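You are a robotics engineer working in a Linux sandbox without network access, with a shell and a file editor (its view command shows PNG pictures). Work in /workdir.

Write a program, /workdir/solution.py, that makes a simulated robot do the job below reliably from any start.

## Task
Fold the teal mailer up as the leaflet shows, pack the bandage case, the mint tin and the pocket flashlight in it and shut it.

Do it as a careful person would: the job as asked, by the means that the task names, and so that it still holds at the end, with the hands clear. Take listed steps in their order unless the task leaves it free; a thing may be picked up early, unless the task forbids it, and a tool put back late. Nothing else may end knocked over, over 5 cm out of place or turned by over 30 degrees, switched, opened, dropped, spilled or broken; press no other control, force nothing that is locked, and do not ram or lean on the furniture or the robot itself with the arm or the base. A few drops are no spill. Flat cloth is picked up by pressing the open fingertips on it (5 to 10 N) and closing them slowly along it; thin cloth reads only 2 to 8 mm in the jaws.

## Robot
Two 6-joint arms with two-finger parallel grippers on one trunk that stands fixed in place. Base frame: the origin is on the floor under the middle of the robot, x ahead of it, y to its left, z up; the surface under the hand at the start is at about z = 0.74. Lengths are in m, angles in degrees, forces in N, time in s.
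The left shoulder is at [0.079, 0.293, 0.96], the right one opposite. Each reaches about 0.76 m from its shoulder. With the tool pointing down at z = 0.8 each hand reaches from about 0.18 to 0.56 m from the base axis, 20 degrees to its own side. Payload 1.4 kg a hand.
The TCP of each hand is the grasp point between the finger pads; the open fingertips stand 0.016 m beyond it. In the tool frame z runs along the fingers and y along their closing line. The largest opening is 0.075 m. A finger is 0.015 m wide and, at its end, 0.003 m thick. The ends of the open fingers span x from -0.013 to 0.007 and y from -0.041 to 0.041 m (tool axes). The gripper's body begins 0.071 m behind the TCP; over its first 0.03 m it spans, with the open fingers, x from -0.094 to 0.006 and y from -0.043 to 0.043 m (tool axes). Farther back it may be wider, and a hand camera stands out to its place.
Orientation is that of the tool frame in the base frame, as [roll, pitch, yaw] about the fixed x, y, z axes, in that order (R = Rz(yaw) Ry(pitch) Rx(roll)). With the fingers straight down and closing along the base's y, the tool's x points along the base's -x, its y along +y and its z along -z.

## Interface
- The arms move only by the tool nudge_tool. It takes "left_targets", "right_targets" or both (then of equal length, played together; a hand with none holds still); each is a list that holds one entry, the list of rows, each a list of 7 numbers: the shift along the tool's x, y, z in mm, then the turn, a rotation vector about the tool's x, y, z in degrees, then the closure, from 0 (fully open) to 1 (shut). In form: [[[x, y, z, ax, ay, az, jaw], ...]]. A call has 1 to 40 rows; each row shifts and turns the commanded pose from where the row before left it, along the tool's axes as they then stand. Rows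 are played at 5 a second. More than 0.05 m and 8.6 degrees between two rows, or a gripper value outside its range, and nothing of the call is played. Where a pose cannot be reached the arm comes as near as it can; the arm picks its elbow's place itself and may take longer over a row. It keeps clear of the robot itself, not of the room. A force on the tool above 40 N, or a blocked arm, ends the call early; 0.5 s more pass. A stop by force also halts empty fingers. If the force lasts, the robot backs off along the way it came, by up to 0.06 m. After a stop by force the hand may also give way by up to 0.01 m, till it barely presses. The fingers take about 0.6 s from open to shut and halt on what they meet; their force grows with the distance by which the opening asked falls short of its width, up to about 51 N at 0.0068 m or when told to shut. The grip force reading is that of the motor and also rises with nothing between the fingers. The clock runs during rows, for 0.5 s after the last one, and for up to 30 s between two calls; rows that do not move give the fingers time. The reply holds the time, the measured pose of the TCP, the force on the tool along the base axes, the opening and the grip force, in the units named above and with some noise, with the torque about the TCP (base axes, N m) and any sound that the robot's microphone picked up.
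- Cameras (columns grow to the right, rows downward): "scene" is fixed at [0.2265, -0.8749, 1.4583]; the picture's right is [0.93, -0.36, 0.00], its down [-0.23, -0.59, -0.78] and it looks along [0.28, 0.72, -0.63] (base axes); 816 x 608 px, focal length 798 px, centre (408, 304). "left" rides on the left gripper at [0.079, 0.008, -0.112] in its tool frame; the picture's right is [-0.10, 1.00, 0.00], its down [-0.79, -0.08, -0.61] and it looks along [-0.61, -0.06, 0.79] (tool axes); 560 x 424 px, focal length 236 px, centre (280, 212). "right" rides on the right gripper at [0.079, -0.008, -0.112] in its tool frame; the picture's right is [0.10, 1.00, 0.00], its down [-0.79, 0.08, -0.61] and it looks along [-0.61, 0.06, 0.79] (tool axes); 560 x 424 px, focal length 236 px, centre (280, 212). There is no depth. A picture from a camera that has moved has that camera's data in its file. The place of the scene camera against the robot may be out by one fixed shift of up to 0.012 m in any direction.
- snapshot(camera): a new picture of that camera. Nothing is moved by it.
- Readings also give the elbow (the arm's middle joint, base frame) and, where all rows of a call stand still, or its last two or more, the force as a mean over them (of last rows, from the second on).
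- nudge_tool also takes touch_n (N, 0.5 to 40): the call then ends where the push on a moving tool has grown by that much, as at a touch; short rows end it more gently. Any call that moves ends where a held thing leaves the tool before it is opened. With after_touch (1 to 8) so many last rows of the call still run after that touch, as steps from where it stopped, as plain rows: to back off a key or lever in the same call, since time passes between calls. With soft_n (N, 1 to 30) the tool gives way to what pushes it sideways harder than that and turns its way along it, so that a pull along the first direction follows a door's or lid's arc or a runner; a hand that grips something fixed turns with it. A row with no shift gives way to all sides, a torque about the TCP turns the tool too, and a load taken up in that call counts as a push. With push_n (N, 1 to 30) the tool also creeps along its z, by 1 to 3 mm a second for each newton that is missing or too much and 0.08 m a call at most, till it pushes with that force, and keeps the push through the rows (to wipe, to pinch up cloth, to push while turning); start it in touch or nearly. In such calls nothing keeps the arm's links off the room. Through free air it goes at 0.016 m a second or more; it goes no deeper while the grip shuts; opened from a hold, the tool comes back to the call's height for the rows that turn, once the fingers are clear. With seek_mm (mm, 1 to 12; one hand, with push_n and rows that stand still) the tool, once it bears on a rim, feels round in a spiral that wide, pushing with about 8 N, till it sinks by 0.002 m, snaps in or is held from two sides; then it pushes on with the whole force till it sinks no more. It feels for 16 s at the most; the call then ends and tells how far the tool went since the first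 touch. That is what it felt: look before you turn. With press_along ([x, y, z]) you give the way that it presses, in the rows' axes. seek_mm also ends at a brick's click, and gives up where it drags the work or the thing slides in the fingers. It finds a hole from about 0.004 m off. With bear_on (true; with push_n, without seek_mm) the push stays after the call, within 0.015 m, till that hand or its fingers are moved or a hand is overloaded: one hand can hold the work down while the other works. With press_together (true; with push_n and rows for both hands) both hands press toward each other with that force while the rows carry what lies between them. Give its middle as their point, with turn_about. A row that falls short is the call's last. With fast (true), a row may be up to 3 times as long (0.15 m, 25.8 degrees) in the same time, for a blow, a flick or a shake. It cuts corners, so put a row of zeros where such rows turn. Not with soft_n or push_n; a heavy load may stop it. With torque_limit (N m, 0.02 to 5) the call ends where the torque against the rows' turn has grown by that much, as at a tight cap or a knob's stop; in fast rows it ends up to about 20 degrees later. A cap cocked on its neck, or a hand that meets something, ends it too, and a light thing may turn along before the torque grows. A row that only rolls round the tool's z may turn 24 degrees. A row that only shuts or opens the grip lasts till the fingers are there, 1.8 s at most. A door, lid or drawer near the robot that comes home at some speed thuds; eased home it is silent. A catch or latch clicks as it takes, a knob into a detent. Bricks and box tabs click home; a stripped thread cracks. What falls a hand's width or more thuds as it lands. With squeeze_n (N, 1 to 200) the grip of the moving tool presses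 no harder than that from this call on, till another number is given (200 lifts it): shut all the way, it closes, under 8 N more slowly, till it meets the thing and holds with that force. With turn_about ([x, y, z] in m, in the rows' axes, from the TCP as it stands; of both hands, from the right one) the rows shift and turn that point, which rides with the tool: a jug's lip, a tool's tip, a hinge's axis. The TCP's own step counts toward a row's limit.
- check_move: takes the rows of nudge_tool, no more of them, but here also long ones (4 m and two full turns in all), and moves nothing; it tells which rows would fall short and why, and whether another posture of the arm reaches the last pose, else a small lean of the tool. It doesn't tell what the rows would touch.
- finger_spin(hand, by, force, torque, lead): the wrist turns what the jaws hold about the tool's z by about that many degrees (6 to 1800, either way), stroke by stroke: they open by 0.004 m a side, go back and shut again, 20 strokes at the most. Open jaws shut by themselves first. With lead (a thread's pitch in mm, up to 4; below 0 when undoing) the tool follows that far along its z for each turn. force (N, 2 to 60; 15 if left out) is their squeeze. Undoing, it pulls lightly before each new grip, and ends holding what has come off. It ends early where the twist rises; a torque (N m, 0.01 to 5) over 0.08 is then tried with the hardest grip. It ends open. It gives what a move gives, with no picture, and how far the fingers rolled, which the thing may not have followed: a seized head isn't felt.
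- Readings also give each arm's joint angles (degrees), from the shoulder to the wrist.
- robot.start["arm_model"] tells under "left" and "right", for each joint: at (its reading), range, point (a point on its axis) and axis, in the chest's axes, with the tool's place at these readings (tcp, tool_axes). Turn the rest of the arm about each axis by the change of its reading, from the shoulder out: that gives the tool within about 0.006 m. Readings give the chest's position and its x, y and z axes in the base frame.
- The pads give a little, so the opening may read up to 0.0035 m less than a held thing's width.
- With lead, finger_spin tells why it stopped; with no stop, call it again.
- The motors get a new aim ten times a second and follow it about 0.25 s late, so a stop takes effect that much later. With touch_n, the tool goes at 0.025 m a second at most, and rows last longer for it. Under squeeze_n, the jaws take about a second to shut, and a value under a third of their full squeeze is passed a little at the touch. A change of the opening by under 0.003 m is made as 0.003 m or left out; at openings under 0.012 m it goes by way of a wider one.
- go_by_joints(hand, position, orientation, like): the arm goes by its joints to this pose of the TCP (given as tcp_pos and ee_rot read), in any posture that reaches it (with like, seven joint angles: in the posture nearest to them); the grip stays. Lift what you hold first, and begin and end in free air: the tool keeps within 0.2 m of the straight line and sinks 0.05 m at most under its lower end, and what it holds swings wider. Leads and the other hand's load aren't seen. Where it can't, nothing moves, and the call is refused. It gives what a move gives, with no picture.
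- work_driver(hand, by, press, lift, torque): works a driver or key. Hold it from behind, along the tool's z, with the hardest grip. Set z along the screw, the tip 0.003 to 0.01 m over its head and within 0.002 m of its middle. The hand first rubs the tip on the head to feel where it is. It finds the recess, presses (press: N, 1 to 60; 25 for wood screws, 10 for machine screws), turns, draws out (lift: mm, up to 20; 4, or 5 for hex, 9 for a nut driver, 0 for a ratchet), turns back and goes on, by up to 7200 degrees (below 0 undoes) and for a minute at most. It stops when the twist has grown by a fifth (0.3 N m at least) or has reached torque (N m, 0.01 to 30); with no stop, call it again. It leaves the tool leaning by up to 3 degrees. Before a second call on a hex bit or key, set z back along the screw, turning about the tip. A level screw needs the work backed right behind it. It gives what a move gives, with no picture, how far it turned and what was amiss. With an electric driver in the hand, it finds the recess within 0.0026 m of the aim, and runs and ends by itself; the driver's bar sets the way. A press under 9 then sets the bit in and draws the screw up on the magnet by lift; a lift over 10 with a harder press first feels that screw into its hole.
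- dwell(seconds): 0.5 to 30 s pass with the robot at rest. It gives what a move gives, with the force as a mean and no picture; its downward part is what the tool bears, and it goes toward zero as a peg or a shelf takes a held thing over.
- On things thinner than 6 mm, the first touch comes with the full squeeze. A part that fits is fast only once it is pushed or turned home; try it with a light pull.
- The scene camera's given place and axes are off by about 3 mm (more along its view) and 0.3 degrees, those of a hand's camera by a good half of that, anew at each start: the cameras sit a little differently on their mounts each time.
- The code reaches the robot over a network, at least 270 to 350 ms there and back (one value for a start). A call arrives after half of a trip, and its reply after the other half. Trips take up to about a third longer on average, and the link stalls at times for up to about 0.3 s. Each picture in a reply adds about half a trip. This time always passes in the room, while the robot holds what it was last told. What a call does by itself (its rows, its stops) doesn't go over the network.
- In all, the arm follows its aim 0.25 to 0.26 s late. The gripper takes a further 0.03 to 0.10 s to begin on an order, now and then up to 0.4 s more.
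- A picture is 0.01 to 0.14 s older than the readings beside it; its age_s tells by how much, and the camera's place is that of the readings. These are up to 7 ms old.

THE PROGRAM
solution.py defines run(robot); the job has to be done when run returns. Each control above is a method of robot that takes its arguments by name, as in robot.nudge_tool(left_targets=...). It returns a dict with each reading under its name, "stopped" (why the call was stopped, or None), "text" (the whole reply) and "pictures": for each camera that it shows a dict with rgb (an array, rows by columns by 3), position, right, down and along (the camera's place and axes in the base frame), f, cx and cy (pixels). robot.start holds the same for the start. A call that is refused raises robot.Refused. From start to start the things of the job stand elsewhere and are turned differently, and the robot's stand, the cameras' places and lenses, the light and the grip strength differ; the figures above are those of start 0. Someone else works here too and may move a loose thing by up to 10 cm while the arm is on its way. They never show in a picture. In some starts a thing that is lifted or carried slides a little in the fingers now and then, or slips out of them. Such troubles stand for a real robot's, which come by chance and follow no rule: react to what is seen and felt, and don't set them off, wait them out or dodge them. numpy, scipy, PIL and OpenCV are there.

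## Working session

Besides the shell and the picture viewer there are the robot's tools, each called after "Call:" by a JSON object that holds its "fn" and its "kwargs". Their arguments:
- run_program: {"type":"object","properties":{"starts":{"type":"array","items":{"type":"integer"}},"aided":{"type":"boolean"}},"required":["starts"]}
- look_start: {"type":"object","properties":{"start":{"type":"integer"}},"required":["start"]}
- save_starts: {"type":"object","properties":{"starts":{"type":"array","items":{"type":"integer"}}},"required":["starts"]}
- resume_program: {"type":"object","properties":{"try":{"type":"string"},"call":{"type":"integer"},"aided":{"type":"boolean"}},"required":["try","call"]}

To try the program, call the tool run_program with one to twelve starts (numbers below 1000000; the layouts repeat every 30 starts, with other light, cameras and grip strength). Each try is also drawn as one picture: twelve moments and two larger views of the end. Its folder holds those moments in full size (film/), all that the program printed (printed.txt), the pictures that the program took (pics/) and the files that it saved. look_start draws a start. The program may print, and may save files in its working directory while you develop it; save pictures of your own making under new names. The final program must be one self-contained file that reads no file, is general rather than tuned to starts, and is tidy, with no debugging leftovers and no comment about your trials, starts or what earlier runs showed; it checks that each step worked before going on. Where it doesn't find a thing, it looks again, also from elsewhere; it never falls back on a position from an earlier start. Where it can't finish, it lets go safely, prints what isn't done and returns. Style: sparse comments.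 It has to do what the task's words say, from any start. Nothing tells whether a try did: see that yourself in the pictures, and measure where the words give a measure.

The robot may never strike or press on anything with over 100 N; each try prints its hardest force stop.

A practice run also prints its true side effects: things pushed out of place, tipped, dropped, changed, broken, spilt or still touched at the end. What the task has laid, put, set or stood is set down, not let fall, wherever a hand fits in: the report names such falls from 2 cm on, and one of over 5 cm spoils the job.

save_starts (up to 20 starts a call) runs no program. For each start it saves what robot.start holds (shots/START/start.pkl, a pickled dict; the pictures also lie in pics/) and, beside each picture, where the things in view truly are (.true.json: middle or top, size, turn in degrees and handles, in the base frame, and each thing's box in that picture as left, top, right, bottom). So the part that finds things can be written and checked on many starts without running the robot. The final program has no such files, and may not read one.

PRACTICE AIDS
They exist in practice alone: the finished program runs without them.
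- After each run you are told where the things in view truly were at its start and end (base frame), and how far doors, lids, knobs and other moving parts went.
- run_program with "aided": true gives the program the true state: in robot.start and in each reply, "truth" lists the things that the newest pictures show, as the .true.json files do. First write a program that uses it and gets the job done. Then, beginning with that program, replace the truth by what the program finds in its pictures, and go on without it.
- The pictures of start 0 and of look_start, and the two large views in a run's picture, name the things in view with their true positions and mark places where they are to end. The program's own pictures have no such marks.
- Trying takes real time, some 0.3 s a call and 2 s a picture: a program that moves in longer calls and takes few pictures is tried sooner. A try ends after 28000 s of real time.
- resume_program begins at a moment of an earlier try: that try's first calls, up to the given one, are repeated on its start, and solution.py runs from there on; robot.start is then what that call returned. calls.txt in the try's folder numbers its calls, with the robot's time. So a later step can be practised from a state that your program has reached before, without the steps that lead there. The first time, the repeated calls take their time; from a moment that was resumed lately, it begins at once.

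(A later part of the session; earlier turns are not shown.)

```bash
cd /workdir && cat src/a_geo.py src/b_vis.py
```

```text
import re
import cv2
import numpy as np
from scipy.ndimage import map_coordinates
from scipy.optimize import least_squares
from scipy.spatial.transform import Rotation
HANDS=('left','right');SIDE={'left':-1,'right':1};OTHER={'left':'right','right':'left'}
TABLE=740.;CARD=2.5
def V(*a): return np.array(a,float)
UP=V(0,0,1);DOWN=np.diag([-1.,1,-1])
def norm(v): return np.linalg.norm(v)
def unit(v): return np.asarray(v,float)/norm(v)
def sind(a): return np.sin(np.radians(a))
def cosd(a): return np.cos(np.radians(a))
def ray(a): return V(cosd(a),sind(a))
def heading(v): return np.degrees(np.arctan2(v[1],v[0]))
def wrap(a,period=360): return (a+period/2)%period-period/2
def rv(v): return cv2.Rodrigues(np.radians(np.asarray(v,float)))[0]
def logR(R): return np.degrees(Rotation.from_matrix(R).as_rotvec())
def Rz(a): return rv([0,0,a])
def posed(points,pose):
    """Points of a thing on the table at pose (x, y, yaw), in the base frame."""
    return np.asarray(points,float)@Rz(pose[2]).T+V(pose[0],pose[1],TABLE)
def grid(*axes): return np.stack(np.meshgrid(*axes,indexing='ij'),-1).reshape(-1,len(axes))
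def border(polygon,step):
    """Points along a closed polygon and its direction at each."""
    points,tangents=[],[];polygon=np.asarray(polygon,float)
    for a,b in zip(polygon,np.roll(polygon,-1,0)):
        n=max(1,round(norm(b-a)/step));points+=[a+(b-a)*(i+.5)/n for i in range(n)];tangents+=[unit(b-a)]*n
    return np.array(points),np.array(tangents)
def rectangle(x,y,z=0): return np.array([(-x,-y,z),(x,-y,z),(x,y,z),(-x,y,z)],float)
class Chain:
    """Kinematics of one arm's six moving joints."""
    MOVING=[0,1,3,4,5,6]
    def __init__(s,model,chest):
        s.at=np.array(model['at'])[s.MOVING];s.range=np.array(model['range'])[s.MOVING]
        s.axes=np.array([unit(model['axis'][i]) for i in s.MOVING]);s.points=np.array(model['point'])[s.MOVING]*1000+chest
        s.p0=np.array(model['tcp'])*1000+chest;s.R0=Rotation.from_matrix(np.array(model['tool_axes']).T).as_matrix()
    def links(s,q):
        R,t,axes,points=np.eye(3),np.zeros(3),[],[]
        for axis,point,turn in zip(s.axes,s.points,q-s.at):
            axes.append(R@axis);points.append(R@point+t);Q=rv(axis*turn);t=t+R@(point-Q@point);R=R@Q
        return R@s.p0+t,R@s.R0,np.array(axes),np.array(points)
    def pose(s,q): return s.links(q)[:2]
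    def jacobian(s,q):
        p,R,axes,points=s.links(q)
        return p,R,np.vstack([np.cross(axes,p-points).T*np.pi/180,axes.T])
    def solve(s,p,R,q):
        """Joint angles near q for a tool pose, and the error that is left."""
        weight=V(1,1,1,3,3,3)
        for _ in range(40):
            p1,R1,J=s.jacobian(q);error=np.r_[p-p1,logR(R@R1.T)]*weight
            if np.abs(error).max()<.02: break
            J=J*weight[:,None];step=np.linalg.solve(J.T@J+.02*np.eye(6),J.T@error);q=q+step*min(1,20/np.abs(step).max())
        return q,norm(error)
    def nearest(s,p,R,q):
        """As solve, but off the joints' limits and a straight elbow, at the cost of the tool's tilt."""
        def error(q): p1,R1=s.pose(q);return np.r_[p-p1,logR(R@R1.T)/2]
        low,high=s.range[:,0]+V(2,2,26,2,2,2),s.range[:,1]-2;free=s.solve(p,R,q)[0]
        return free if ((low<free)&(free<high)).all() else least_squares(error,np.clip(q,low+.1,high-.1),bounds=(low,high),max_nfev=25).x
    def margin(s,q): return min((q-s.range[:,0]).min(),(s.range[:,1]-q).min())
def arc(x,y,r,a0,a1,n=5): return [tuple(V(x,y)+r*ray(a)) for a in np.linspace(a0,a1,n)]
def blank():
    """Each panel's parent, crease point, outward direction and outline. X is right, Y toward the lid."""
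    panels={'base':(None,None,None,[(-103.2,-61.5),(103.2,-61.5),(103.2,61.5),(-103.2,61.5)]),
       'front':('base',(0,-61.5),(0,-1),[(-99.8,-61.5),(-99.8,-132)]+arc(0,-132,10,180,0,7)+[(99.8,-132),(99.8,-61.5)]),
       'back':('base',(0,61.5),(0,1),[(-99.8,61.5),(99.8,61.5),(99.8,132.6),(-99.8,132.6)]),
       'lid':('back',(0,132.6),(0,1),[(-92.2,132.6),(92.2,132.6),(92.2,252),(-92.2,252)]),
       'tuck':('lid',(0,252),(0,1),[(-88,252),(88,252)]+arc(68,296,20,0,90)+arc(-68,296,20,90,180))}
    ear=[(99.8,64.5),(158,64.5),(158,115),(137,129),(99.8,129)]
    sides={'front ear':('front',[(x,-y) for x,y in np.roll(ear,-1,0)[::-1]]),'back ear':('back',ear),
        'outer':('base',[(103.2,-61.5),(174.3,-61.5),(174.3,61.5),(103.2,61.5)]),
        'top':('outer',[(174.3,-61.5),(181.1,-61.5),(181.1,61.5),(174.3,61.5)]),
        'inner':('top',[(181.1,-58.5),(251,-56),(251,56),(181.1,58.5)]),
        'wing':('lid',[(92.2,135.6),(102.2,136.6),(119.2,144.6),(138.2,162.6),(154.2,185.6),(155.2,222.6),(92.2,243.6)])}
    for hand,side in SIDE.items():
        for name,(parent,outline) in sides.items():
            parent=f'{hand} {parent}' if parent in sides else parent
            panels[f'{hand} {name}']=(parent,(side*outline[0][0],0),(side,0),[(side*x,y) for x,y in outline][::side])
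    return {name:(*panel[:3],np.array(panel[3])) for name,panel in panels.items()}
PANELS=blank();CREASES=list(PANELS)[1:]
EDGES={name:border(panel[3],6) for name,panel in PANELS.items()}
def frames(angles):
    """Turn and shift that take each panel from the flat blank to its folded place."""
    out={'base':(np.eye(3),np.zeros(3))}
    for name in CREASES:
        parent,crease,outward,_=PANELS[name];R,t=out[parent]
        Q=rv(V(outward[1],-outward[0],0)*angles[name]);c=V(*crease,CARD/2);out[name]=R@Q,t+R@(c-Q@c)
    return out
def fold(names,flat,angles):
    out=np.empty_like(flat)
    for name,(R,t) in frames(angles).items(): mine=names==name;out[mine]=flat[mine]@R.T+t
    return out
def card_points(angles,step=24):
    """Points spread over the card and round its panels."""
    out=[]
    for name,(R,t) in frames(angles).items():
        outline=PANELS[name][3];middle=outline.mean(0)
        P=np.vstack([middle+(border(outline,step/k)[0]-middle)*k for k in(.9,.5)])
        out.append(np.c_[P,np.full(len(P),CARD/2)]@R.T+t)
    return np.vstack(out)
ITEMS={'bandage case':(358,85,52),'mint tin':(136,60,42),'pocket flashlight':(47,76,28)}
ITEM_HEIGHT=16
def white_level(picture):
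    pixels=np.asarray(picture['rgb'],float).reshape(-1,3);light=pixels.mean(1)
    plain=(light>70)&(np.ptp(pixels,axis=1)<.3*light)
    return np.median(pixels[plain],0) if plain.sum()>500 else np.full(3,135.)
class View:
    """A picture with its camera; R and p are the camera's best known pose."""
    def __init__(s,name,picture,white):
        s.name=name;s.f=picture['f'];s.centre=V(picture['cx'],picture['cy'])-.5
        s.p=s.p0=np.array(picture['position'])*1000
        s.R=s.R0=Rotation.from_matrix(np.stack([picture['right'],picture['down'],picture['along']],1)).as_matrix()
        s.image=(np.asarray(picture['rgb'])/white).astype(np.float32);r,g,b=np.moveaxis(s.image,2,0)
        s.light=s.image.mean(2);s.chroma=(g+b)/2-r;s.h,s.w=s.light.shape
        s.teal=2*(np.minimum(g,b)-r-np.maximum(0,g-b-.05))/(g+b+.15)
        s.clear=np.clip((s.light-.4)/.25,0,1);s.maps={}
    def project(s,X,pose=None):
        R,p=pose or (s.R,s.p);Y=(X-p)@R
        return Y[...,:2]/np.maximum(Y[...,2:],1e-3)*s.f+s.centre,Y[...,2]
    def ground(s,pixel,height):
        d=s.R@V(*(pixel-s.centre)/s.f,1);return s.p+d*(TABLE+height-s.p[2])/min(d[2],-1e-3)
    def blobs(s,item):
        hue,saturation,value=np.moveaxis(cv2.cvtColor(cv2.GaussianBlur(s.image,(0,0),.6),cv2.COLOR_RGB2HSV),2,0)
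        mask=np.uint8((abs(wrap(hue-ITEMS[item][0]))<16)&(saturation>.33)&(value>.25))
        mask=cv2.morphologyEx(mask,cv2.MORPH_CLOSE,np.ones((5,5),np.uint8))
        return [cv2.convexHull(c) for c in cv2.findContours(mask,cv2.RETR_EXTERNAL,cv2.CHAIN_APPROX_NONE)[0] if cv2.contourArea(c)>30]
    def evidence(s,kind):
        """Per pixel: 1 where the kind's colour shows, -1 where it doesn't, 0 where the dark robot may hide it."""
        if kind not in s.maps:
            if kind in ITEMS:
                shows=np.zeros((s.h,s.w),np.float32)
                for hull in s.blobs(kind): cv2.fillConvexPoly(shows,hull,1)
            else: shows=np.clip((s.teal-{'card':.16,'print':.06}[kind])/.14,0,1)
            s.maps[kind]=np.pad(cv2.GaussianBlur(shows-(1-shows)*s.clear,(0,0),1.2),1)
        return s.maps[kind]
    def sample(s,kind,X):
        pixel=np.clip(s.project(X)[0]+1,0,(s.w+1,s.h+1)).astype(np.float32)
        return cv2.remap(s.evidence(kind),pixel,None,cv2.INTER_LINEAR)
def seek(views,kind,shape,centre,span,step,rounds=3,pull=0):
    """The pose on the table at which a shape's weighted points fit the views best, and the score per view."""
    points,weights=shape;best,span,step=V(*centre),V(*span),V(*step)
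    for _ in range(rounds):
        xs,ys,yaws=(b+np.arange(-round(r/d),round(r/d)+1)*d for b,r,d in zip(best,span,step))
        shifts=grid(xs,ys,[0]);away=pull*np.hypot(*(shifts[:,:2]-centre[:2]).T);top=-np.inf
        for yaw in yaws:
            X=posed(points,(0,0,yaw))+shifts[:,None];scores=np.array([v.sample(kind,X)@weights for v in views])
            total=scores.sum(0)-away-2*pull*abs(yaw-centre[2]);i=total.argmax()
            if total[i]>top: top,best,each=total[i],V(*shifts[i,:2],yaw),scores[:,i]
        span,step=step,step/3
    return best,each
def weighted(inside,outside=()):
    weights=[np.full(len(part),sign/len(part)) for part,sign in((inside,1),(outside,-1)) if len(part)]
    return np.vstack([inside,*outside]),np.concatenate(weights)/len(weights)
def blank_shape():
    """Points on the flat blank, and points of the table close around it."""
    inside=card_points(dict.fromkeys(CREASES,0),40);around=grid(np.arange(-288,289,24),np.arange(-168,361,24),[0])
    gaps=np.linalg.norm(around[:,None,:2]-np.vstack([*(edge[0] for edge in EDGES.values()),inside[:,:2]]),axis=-1).min(1)
    return weighted(inside,around[(gaps>22)&(gaps<50)])
def item_shape(item):
    _,length,width=ITEMS[item]
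    rims=[border(rectangle(length/2-d,width/2-d,z),8)[0] for d,z in((1.5,1),(1.5,ITEM_HEIGHT-1),(8,8))]
    return weighted(np.vstack(rims),border(rectangle(length/2+20,width/2+20,8),14)[0])
def find_item(views,item):
    """The item's pose and a score up to 1, from the view that shows it best."""
    found=None,0
    for view in views:
        for hull in sorted(view.blobs(item),key=cv2.contourArea)[-4:]:
            p=view.ground(hull[:,0].mean(0),10)
            if not(100<p[0]<900 and abs(p[1])<750): continue
            pose,score=seek([view],item,item_shape(item),(*p[:2],0),(30,30,90),(3,3,6),2)
            if score[0]>found[1]: found=pose,score[0]
    return found
def on_leaflet(u,v):
    """Points of the leaning leaflet; its frame starts at the left foot, X along the foot."""
    P=grid(u,v);return np.c_[P[:,0],P[:,1]*cosd(60),P[:,1]*sind(60)]
def leaflet_shape():
    drawn=[on_leaflet((85,108,131),(33,48,63)),on_leaflet((260,285,310,335,363),(13,41,70)),on_leaflet((58,160,262),(130,150)),on_leaflet((60,160,262,365),(225,))]
    plain=[on_leaflet((15,40,180,205,240,383,408),(15,45,75)),on_leaflet((265,310,355),(88,)),on_leaflet((110,212,340,390),(120,160))]
    return weighted(np.vstack(drawn),np.vstack(plain))
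def silhouette(view,pose,angles,scale):
    """Mask of the card as a camera at pose, in the box's frame, sees it, and each panel's seen face."""
    R,p=pose;mask=np.zeros((round(view.h*scale),round(view.w*scale)),np.uint8);faces={}
    for name,(Q,t) in frames(angles).items():
        z=CARD*((p-t)@Q[:,2]>CARD/2);corners=PANELS[name][3]
        Y=(np.c_[corners,np.full(len(corners),z)]@Q.T+t-p)@R;kept=[]
        for a,b in zip(Y,np.roll(Y,-1,0)):
            if a[2]>=15: kept.append(a)
            if (a[2]>=15)!=(b[2]>=15): kept.append(a+(b-a)*(15-a[2])/(b[2]-a[2]))
        if len(kept)>2:
            Y=np.array(kept);pixels=(Y[:,:2]/Y[:,2:]*view.f+view.centre+.5)*scale-.5
            cv2.fillPoly(mask,[np.round(pixels*8).astype(np.int32)],1,shift=3);faces[name]=Q,t,z
    return mask,faces
def outline(view,pose,angles):
    """Along the card's silhouette: panel names, points of the flat blank, pixels and outward normals."""
    mask,faces=silhouette(view,pose,angles,2);parts=[(np.zeros(0,str),np.zeros((0,3)),np.zeros((0,2)),np.zeros((0,2)))]
    for name,(Q,t,z) in faces.items():
        points,tangents=EDGES[name];flat=np.c_[points,np.full(len(points),z)];X=flat@Q.T+t
        pixels,depth=view.project(X,pose);along=view.project(X+tangents@Q.T[:2],pose)[0]-pixels
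        normals=along[:,::-1]*V(-1,1)/(np.hypot(*along.T)[:,None]+1e-9)*(1 if z else -1)
        keep=(depth>25)&(pixels>3).all(1)&(pixels<(view.w-4,view.h-4)).all(1)
        for gap in(1.5,3):
            at=np.round(np.clip((pixels+gap*normals)*2+.5,0,V(*mask.shape[::-1])-1)).astype(int);keep&=mask[at[:,1],at[:,0]]==0
        parts.append((np.full(keep.sum(),name),flat[keep],pixels[keep],normals[keep]))
    return [np.concatenate(column) for column in zip(*parts)]
def find_edges(view,pixels,normals,radius):
    """Offsets along the normals to the nearest step from card to background, and where there is one."""
    ds=.5 if radius<8 else 1;offsets=np.arange(-radius-3,radius+3.01,ds);k,j,n=int(3/ds),int(1/ds),len(offsets)
    line=pixels[:,None]+offsets[None,:,None]*normals[:,None]
    teal,chroma,light=(map_coordinates(a,[line[...,1],line[...,0]],order=1,mode='nearest') for a in(view.teal,view.chroma,view.light))
    drop=chroma[:,k-j:n-k-j]-chroma[:,k+j:n-k+j];offsets=offsets[k:-k]
    edge=(teal[:,:-2*k]>.25)&(teal[:,2*k:]<.17)&(light[:,2*k:]>.65*light[:,:-2*k])&(drop>.06)
    edge[:,1:]&=drop[:,1:]>=drop[:,:-1];edge[:,:-1]&=drop[:,:-1]>=drop[:,1:];edge[:,[0,-1]]=False
    rows=np.arange(len(pixels));i=np.where(edge,abs(offsets),1e9).argmin(1);found=edge[rows,i];i=np.clip(i,1,len(offsets)-2)
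    a,b,c=drop[rows,i-1],drop[rows,i],drop[rows,i+1]
    return offsets[i]+ds*np.clip(.5*(a-c)/np.minimum(a-2*b+c,-1e-6),-1,1),found
def table_edge(views,xs=np.arange(226,340,2.)):
    """The x of the table's near edge: the last straight step in colour across the views, if they show one."""
    X=grid(np.arange(-450,451,6.),xs,[TABLE])[:,[1,0,2]].reshape(-1,len(xs),3);steps=[]
    for view in views:
        pixels=view.project(X)[0].astype(np.float32)
        colour,teal=(cv2.remap(cv2.GaussianBlur(a,(0,0),1),pixels,None,cv2.INTER_LINEAR) for a in(view.image,view.teal))
        plain=(colour.mean(2)>.6)&(np.ptp(colour,axis=2)<.15);usable=plain[:,6:]&(abs(teal[:,:-6])<.3)&(colour[:,:-6].mean(2)>0)
        change=np.abs(colour[:,6:]-colour[:,:-6]).max(2)+2*np.abs(np.diff(colour[:,6:]-colour[:,:-6],axis=2)).max(2)
        steps.append(np.where(usable,change>.09,np.nan))
    steps=np.concatenate(steps);share=np.nansum(steps,0)/(np.isfinite(steps).sum(0)+15)
    return xs[np.flatnonzero(share>.55).max(initial=0)]+2
```

```bash
cd /workdir && cat src/c_bot.py src/dbg.py
```

```text
STIFFNESS=np.radians([80,80,80,10,10,10.])*1000
FRICTION=V(.28,.65,.55,.35,.42,.38)
SIZES={'left':6,'right':6,'box':3,'scene':6,'left mount':3,'right mount':3,**dict.fromkeys(CREASES,1)}
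AT={name:np.arange(end-size,end) for (name,size),end in zip(SIZES.items(),np.cumsum(list(SIZES.values())))}
CAMERAS=('scene',*HANDS)
class Trouble(Exception):
    """A step didn't go as planned."""
class Goal:
    """True pose of the TCP, jaw closure, the force to put on the work and the tool point that puts it."""
    def __init__(s,p,R,jaw,F=(0,0,0),point=(0,0,16)): s.p=V(*p);s.R=R;s.jaw=jaw;s.F=V(*F);s.point=V(*point)
    def tip(s): return s.p+s.R@s.point
    def toward(s,other,u):
        R=s.R@rv(logR(s.R.T@other.R)*u);point=s.point+(other.point-s.point)*u
        return Goal(s.tip()+(other.tip()-s.tip())*u-R@point,R,s.jaw+(other.jaw-s.jaw)*u,s.F+(other.F-s.F)*u,point)
    def but(s,shift=(0,0,0),jaw=None,F=None): return Goal(s.p+shift,s.R,s.jaw if jaw is None else jaw,s.F if F is None else F,s.point)
    def slack(s): return s.but(F=(0,0,0))
def aim(tip,along,plate,jaw=1,finger=None,F=(0,0,0),depth=16):
    """Goal with the fingers along one direction and their plates toward another; finger picks one of the two tips."""
    z=unit(along);x=unit(z*(plate@z)-plate);R=np.stack([x,np.cross(z,x),z],1)
    point=V(0,0 if finger is None else np.sign(finger@R[:,1])*(1-jaw)*37.5,depth)
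    return Goal(tip-R@point,R,jaw,F,point)
class Command:
    """What an arm was last told: pose, joint angles, the way friction acts, a correction, and the goal behind it."""
    def __init__(s,pose,q,drag,trim,goal): s.pose,s.q,s.drag,s.trim,s.goal=pose,q,drag,trim,goal
class Bot:
    """Moves the soft arms to true poses, and tracks joint errors, cameras, box and creases in one Kalman filter."""
    def __init__(s,robot):
        s.robot=robot;s.last=robot.start;s.clicks=0;s.leaflet=None;s.held={};s.cmd={}
        s.white={name:white_level(picture) for name,picture in robot.start['pictures'].items()}
        s.chain={h:Chain(robot.start['arm_model'][h],V(*s.last['chest position'])*1000) for h in HANDS}
        s.x=np.zeros(sum(SIZES.values()));s.P=np.eye(len(s.x))*.1;s.doubt('scene',(8,8,8,0,0,0))
        for h in HANDS: s.doubt(h,(1,1.5,2,2.5,1.5,2));s.doubt(h+' mount',1.5);s.resync(h,1-s.opening(h)/75)
    def call(s,control,**arguments):
        try: reply=getattr(s.robot,control)(**arguments)
        except s.robot.Refused as error: raise Trouble(str(error)) from error
        if 'left_tcp_pos' in reply: s.last=reply
        s.clicks+=str(reply.get('heard','')).count('click')
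        return reply
    def reading(s,h): return V(*s.last[h+'_tcp_pos'])*1000,Rotation.from_euler('xyz',s.last[h+'_ee_rot'],degrees=True).as_matrix()
    def joints(s,h): return s.chain[h].solve(*s.reading(h),V(*s.last[h+'_joint angles'])[Chain.MOVING])[0]
    def true(s,h): return s.chain[h].pose(s.joints(h)+s.x[AT[h]])
    def force(s,h): return V(*s.last.get(h+'_mean force',s.last[h+'_contact_force']))
    def opening(s,h): return s.last[h+'_opening']*1000
    def goal(s,h): return s.cmd[h].goal
    def lag(s,h): p,R=s.true(h);return s.goal(h).tip()-p-R@s.goal(h).point
    def box(s): return s.x[AT['box']]
    def off(s,target): return V(*(s.box()-target)[:2],wrap(s.box()[2]-target[2]))
    def angle(s,crease): return s.x[AT[crease][0]]
    def angles(s): return dict(zip(CREASES,s.x[-len(CREASES):]))
    def tip_in_box(s,h): return (s.goal(h).tip()-s.lag(h)-posed((0,0,0),s.box()))@Rz(s.box()[2])
    def resync(s,h,jaw): s.cmd[h]=Command(s.reading(h),s.joints(h),np.zeros(6),np.zeros(6),Goal(*s.true(h),jaw))
    def doubt(s,name,sigma,value=None):
        i=AT[name]
        if value is not None: s.x[i]=value;s.P[i,:]=0;s.P[:,i]=0
        s.P[i,i]+=np.square(sigma)
    def at(s,h,point,along=(0,0,-1),plate=(0,1,0),jaw=1,finger=None,F=(0,0,0),depth=16):
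        """Goal in the box's frame, written for the right hand and mirrored for the left."""
        M=Rz(s.box()[2])*V(SIDE[h],1,1)
        return aim(posed((0,0,0),s.box())+M@point,M@along,M@plate,jaw,None if finger is None else M@finger,M@F,depth)
    def margin(s,h,goal):
        """Degrees that the joints have to spare at a goal; below zero where it is out of reach."""
        chain=s.chain[h];q,error=chain.solve(goal.p,goal.R,V(-heading(goal.p-chain.points[0]),25,85,65,90,0))
        return min(chain.margin(q),q[2]-28)-10*error
    def command(s,h,before,goal):
        """Aim beyond the goal by what the joints give under its force and their friction."""
        chain,offset=s.chain[h],s.x[AT[h]];q=chain.nearest(goal.p,goal.R,before.q+offset)-offset
        drag=np.clip(before.drag+(q-before.q)/.25,-1,1);trim=before.trim*np.exp(-np.abs(q-before.q).max()/15)
        J=chain.jacobian(q+offset)[2];torque=np.degrees(J[:3].T@goal.F)+J[3:].T@np.cross(goal.R@goal.point,goal.F)
        told=q+torque/STIFFNESS+drag*FRICTION+trim
        s.log_limit(h,told,goal)
        return Command(chain.pose(np.clip(told,chain.range[:,0]+1,chain.range[:,1]-1)),q,drag,trim,goal)
    def plan(s,ways,step,turn):
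        """One command per row and hand, the hands keeping pace from goal to goal."""
        plans={h:[s.cmd[h]] for h in ways}
        for i in range(max(map(len,ways.values()))):
            legs={h:(plans[h][-1].goal,way[min(i,len(way)-1)]) for h,way in ways.items()}
            n=max(max(norm(b.p-a.p)/step,norm(logR(a.R.T@b.R))/turn,norm(b.F-a.F)/4,abs(b.jaw-a.jaw)*3,1) for a,b in legs.values());n=int(np.ceil(n-1e-6))
            for k in range(n):
                new={h:s.command(h,plans[h][-1],a.toward(b,(k+1)/n)) for h,(a,b) in legs.items()};old={h:plans[h][-1].pose for h in ways}
                shifts={h:(c.pose[0]-old[h][0],logR(old[h][1].T@c.pose[1])) for h,c in new.items()}
                m=int(max(max(norm(d)/48,norm(w)/8.4) for d,w in shifts.values()))+1
                for h,c in new.items():
                    for u in np.arange(1,m+1)/m: plans[h].append(Command((old[h][0]+shifts[h][0]*u,old[h][1]@rv(shifts[h][1]*u)),c.q,c.drag,c.trim,c.goal))
        return plans
    def move(s,ways,step=30,turn=7,hold=0,carrying=False,**options):
        """Take the hands through their goals. Card that leaves the fingers ends the move only when carrying."""
        plans={h:plan+plan[-1:]*hold for h,plan in s.plan(ways,step,turn).items()}
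        def row(a,b):
            (p0,R0),(p1,R1)=a.pose,b.pose
            return np.r_[R0.T@(p1-p0),logR(R0.T@R1),np.clip(b.goal.jaw,0,1)].round(5).tolist()
        for first in range(0,max(map(len,plans.values()))-1,40):
            parts={h:plan[first:first+41] for h,plan in plans.items()}
            reply=s.call('nudge_tool',**{h+'_targets':[list(map(row,part,part[1:]))] for h,part in parts.items()},**options)
            short={h:str(v) for h in ways for k,v in reply.items() if k.startswith(h+' hand out of reach')};stop=reply['stopped'] or ''
            last=min(map(int,re.findall(r'row (\d+)',' '.join([stop,*short.values()]))),default=40)
            for h,part in parts.items():
                s.cmd[h]=part[min(last,len(part)-1)]
                if stop or h in short: s.resync(h,s.goal(h).jaw)
                s.doubt(h,.05+.25*np.minimum(np.abs(s.cmd[h].q-part[0].q)/10,1))
            if not stop and not short: continue
            misses=re.findall(r'short by ([\d.]+) m and ([\d.]+)',' '.join(short.values()))
            if stop and(carrying or 'held thing left' not in stop): raise Trouble(stop)
            if any(float(m)>.015 or float(a)>15 for m,a in misses): raise Trouble('a pose is out of reach')
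            rest={h:[c.goal for c in plan[first+last+1:] or plan[-1:]*bool(stop)] for h,plan in plans.items()}
            return s.move(rest,step,turn,carrying=carrying,**options) if all(rest.values()) else None
    def settle(s,h,tolerance=1.,tries=2):
        for _ in range(tries):
            if norm(s.lag(h))<=tolerance: return
            c=s.cmd[h];error=c.q-s.joints(h);c.trim=c.trim+np.clip(error,-1,1)*.7;c.drag=np.clip(c.drag+error/1.2,-1,1)
            s.move({h:[c.goal]})
    def view(s,name):
        view=View(name,s.call('snapshot',camera=name)['pictures'][name],s.white[name])
        if name in HANDS:
            view.q=s.joints(name);p,R=s.chain[name].pose(view.q);view.p0=R.T@(view.p0-p);view.R0=R.T@view.R0
        view.R,view.p=s.camera(view,s.x);return view
    def camera(s,view,x):
        error=x[AT[view.name]]
        if view.name=='scene': return rv(error[3:])@view.R0,view.p0+error[:3]
        p,R=s.chain[view.name].pose(view.q+error);return R@view.R0,p+R@(view.p0+x[AT[view.name+' mount']])
    def from_box(s,view,x):
        R,p=s.camera(view,x);B=Rz(x[AT['box']][2]);return B.T@R,B.T@(p-posed((0,0,0),x[AT['box']]))
    def match(s,view,x,radius):
        """Distances in pixels from the expected silhouette to the edges seen, and how they change with the state."""
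        def angles(x): return dict(zip(CREASES,x[-len(CREASES):]))
        names,flat,pixels,normals=outline(view,s.from_box(view,x),angles(x));offsets,found=find_edges(view,pixels,normals,radius)
        names,flat,normals,pixels=names[found],flat[found],normals[found],(pixels+offsets[:,None]*normals)[found];X=fold(names,flat,angles(x))
        def errors(y,X): return ((view.project(X,s.from_box(view,y))[0]-pixels)*normals).sum(1)
        error=errors(x,X);J=np.zeros((len(error),len(x)))
        for name in('box',view.name,view.name+' mount',*CREASES):
            for i in AT.get(name,()):
                y=x.copy();y[i]+=.02;J[:,i]=(errors(y,fold(names,flat,angles(y)) if name in CREASES else X)-error)/.02
        return error,J
    def refine(s,views,radii=(16,10,6,4,3,3)):
        x=s.x.copy();prior=np.linalg.inv(s.P)
        for radius in radii:
            error,J=map(np.concatenate,zip(*(s.match(view,x,radius) for view in views)));dx=0*x
            for scale in(radius/2,radius/4,radius/5):
                weight=1/(1+((error+J@dx)/scale)**2)**2/max(1.2,radius/2.5)**2
                H=J.T@(J*weight[:,None])+prior;dx=-np.linalg.solve(H,J.T@(weight*error)+prior@(x-s.x))
            x+=dx
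        s.x,s.P=x,np.linalg.inv(H)
        for view in views: view.R,view.p=s.camera(view,x)
    def card_evidence(s,view):
        """Evidence for card at half size, without the leaflet's teal drawings."""
        evidence=cv2.resize(view.evidence('card')[1:-1,1:-1],(round(view.w/2),round(view.h/2)),interpolation=cv2.INTER_AREA)
        if s.leaflet is not None:
            pixels,depth=view.project(posed(on_leaflet(np.linspace(20,420,9),np.linspace(0,300,7)),s.leaflet))
            if (depth>60).sum()>2: cv2.fillConvexPoly(evidence,cv2.convexHull(np.int32(pixels[depth>60]/2)),0)
        return evidence
    def stray(s,views):
        """Share of the teal in the views that lies off the expected card."""
        seen=off=0
        for view in views:
            teal=s.card_evidence(view)>.7;mask=silhouette(view,s.from_box(view,s.x),s.angles(),.5)[0]
            seen+=teal.sum();off+=(teal&(cv2.dilate(mask,np.ones((5,5),np.uint8))==0)).sum()
        return off/(seen+200)
    def scan(s,views,crease):
        """Try all angles of a crease, and take another than the expected one where the views speak for it."""
        seen=[(view,s.from_box(view,s.x),s.card_evidence(view)) for view in views];now=s.angle(crease)
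        def score(a): return sum((silhouette(view,pose,{**s.angles(),crease:a},.5)[0]*e).sum()/200 for view,pose,e in seen)
        best=max(np.arange(-40 if 'ear' in crease or crease=='lid' else 0,125,5),key=lambda a:score(a)-abs(a-now)/60)
        if abs(best-now)>8 and score(best)-score(now)>.4: s.log('  scan',crease,now,best,score(best)-score(now));s.doubt(crease,5,best)
    def search(s,views):
        s.doubt('box',(8,8,3),seek(views,'card',weighted(card_points(s.angles(),40)),s.box(),(120,120,30),(12,12,5),pull=.0005)[0])
    def look(s,*cameras,creases=()):
        """Update the filter from new pictures. Where they don't fit it, search for the box and the named creases."""
        views=[s.view(name) for name in cameras];before=s.x.copy(),s.P.copy();s.refine(views);stray=s.stray(views)
        if stray>.012:
            first=s.x,s.P;s.x,s.P=before;s.search(views)
            for crease in creases: s.scan(views,crease)
            s.refine(views);s.log('  searched',stray,s.stray(views),s.box())
            if s.stray(views)>.7*stray: s.x,s.P=first
        for view in views: view.R,view.p=s.camera(view,s.x)
        known=s.angles()
        for crease in creases: s.scan(views,crease)
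        if known!=s.angles(): s.refine(views)
        s.show(views)
        return views
import pickle,inspect
class Debug:
    """mixin: logs, truth comparison, checkpoints"""
    T=None
    def __init__(s,robot,ck=None):
        s.calls=0;s.T={};s.fresh={};s.told={};s.said={};s.warned=-1;s.file=open('log.txt','a')
        if ck: s.__dict__.update(pickle.load(open(ck,'rb')));s.robot=robot;s.last=robot.start;s.truth(robot.start)
        else: s.truth(robot.start);super().__init__(robot)
    def truth(s,r):
        if r.get('truth') is not None: s.fresh={t['name'].replace('teal mailer ',''):t for t in r['truth']};s.T.update(s.fresh)
    def log(s,*a): print(*['('+','.join(f'{v:.0f}' for v in x.ravel())+')' if isinstance(x,np.ndarray) else float(f'{x:.3g}') if isinstance(x,float) else x for x in a],file=s.file,flush=True)
    def call(s,control,**kw):
        r=super().call(control,**kw);s.calls+=1;s.truth(r)
        if r.get('stopped'): s.log('STOP',s.calls,r['stopped'][11:75])
        for k,v in r.items():
            if 'left_tcp_pos' in r and k not in('stopped','text','time_s','truth','pictures','arm_model','taken','stops so far') and not k.startswith(('left_','right_','chest','stopped')) and 'joints allow' not in k: s.log('EXTRA',s.calls,k[:60],str(v)[:160])
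        return r
    def log_limit(s,h,q,g):
        c=s.chain[h]
        if (c.margin(q)<1 or q[2]<27) and s.warned!=s.calls: s.warned=s.calls;s.log('LIMIT',s.calls,h,q,g.tip())
    def ang(s):
        ab=lambda n:''.join(w[0] for w in n.split()).upper()
        m=s.T.get('teal mailer')
        if not m: return ''
        new={ab(n):t['now'] for n,t in sorted(s.fresh.items()) if 'now' in t and abs(t['now']-s.told.get(ab(n),0))>2.5};s.told.update(new)
        e=V(m['centre'][0]*1000,m['centre'][1]*1000,m['yaw'])-s.box();e[2]=wrap(e[2])
        return "| T{:+.0f},{:+.0f},{:+.0f}".format(*e)+(f" t{m['tilt']}" if m['tilt'] else '')+''.join(f" {k}={v:.0f}" for k,v in new.items())
    def show(s,views):
        tag=inspect.stack()[2].function;ims=[]
        for v in views:
            im=np.clip(v.image*130,0,255).astype(np.uint8)
            for u in outline(v,s.from_box(v,s.x),s.angles())[2]: cv2.circle(im,tuple(np.round(u*8).astype(int).tolist()),8,(255,0,0),-1,cv2.LINE_AA,3)
            ims.append(cv2.resize(im,None,fx=424/v.h,fy=424/v.h))
        cv2.imwrite(f'v{s.calls:03d}_{tag}.png',np.hstack(ims)[...,::-1])
        ab=lambda n:''.join(w[0] for w in n.split()) if ' ' in n else n
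        new={k:v for k,v in s.angles().items() if abs(v-s.said.get(k,0))>2.5};s.said.update(new)
        s.log('look',s.calls,tag,f'{s.stray(views)*100:.1f}%',s.box(),' '.join(f'{ab(k)}={v:.0f}' for k,v in new.items()),s.ang())
    def check(s,name):
        d={k:v for k,v in s.__dict__.items() if k not in('robot','file','last') and not callable(v)}
        pickle.dump(d,open(f'ck_{s.calls:03d}.pkl','wb'));s.log('CK',s.calls,name,f"{s.last['time_s']:.0f}s")
    def item_error(s,item,pose):
        t=s.fresh.get(item)
        if t is None or pose is None: return ''
        e=V(t['centre'][0]*1000,t['centre'][1]*1000,t['yaw'])-pose;e[2]=wrap(e[2],180)
        return 'T{:+.0f},{:+.0f},{:+.0f} z{:.0f}'.format(*e,t['centre'][2]*1000-748)+(f" tilt{t['tilt']}" if t['tilt'] else '')
    def peek(s,*names):
        if not getattr(s,'peeking',0): return
        views=[s.view(n) for n in names];ims=[cv2.resize(np.clip(v.image*130,0,255).astype(np.uint8),None,fx=424/v.h,fy=424/v.h) for v in views]
        cv2.imwrite(f'p{s.calls:03d}.png',np.hstack(ims)[...,::-1]);s.log('peek',s.calls,*[x for h in names if h in HANDS for x in(s.tip_in_box(h),s.force(h),s.opening(h))],s.ang())
```

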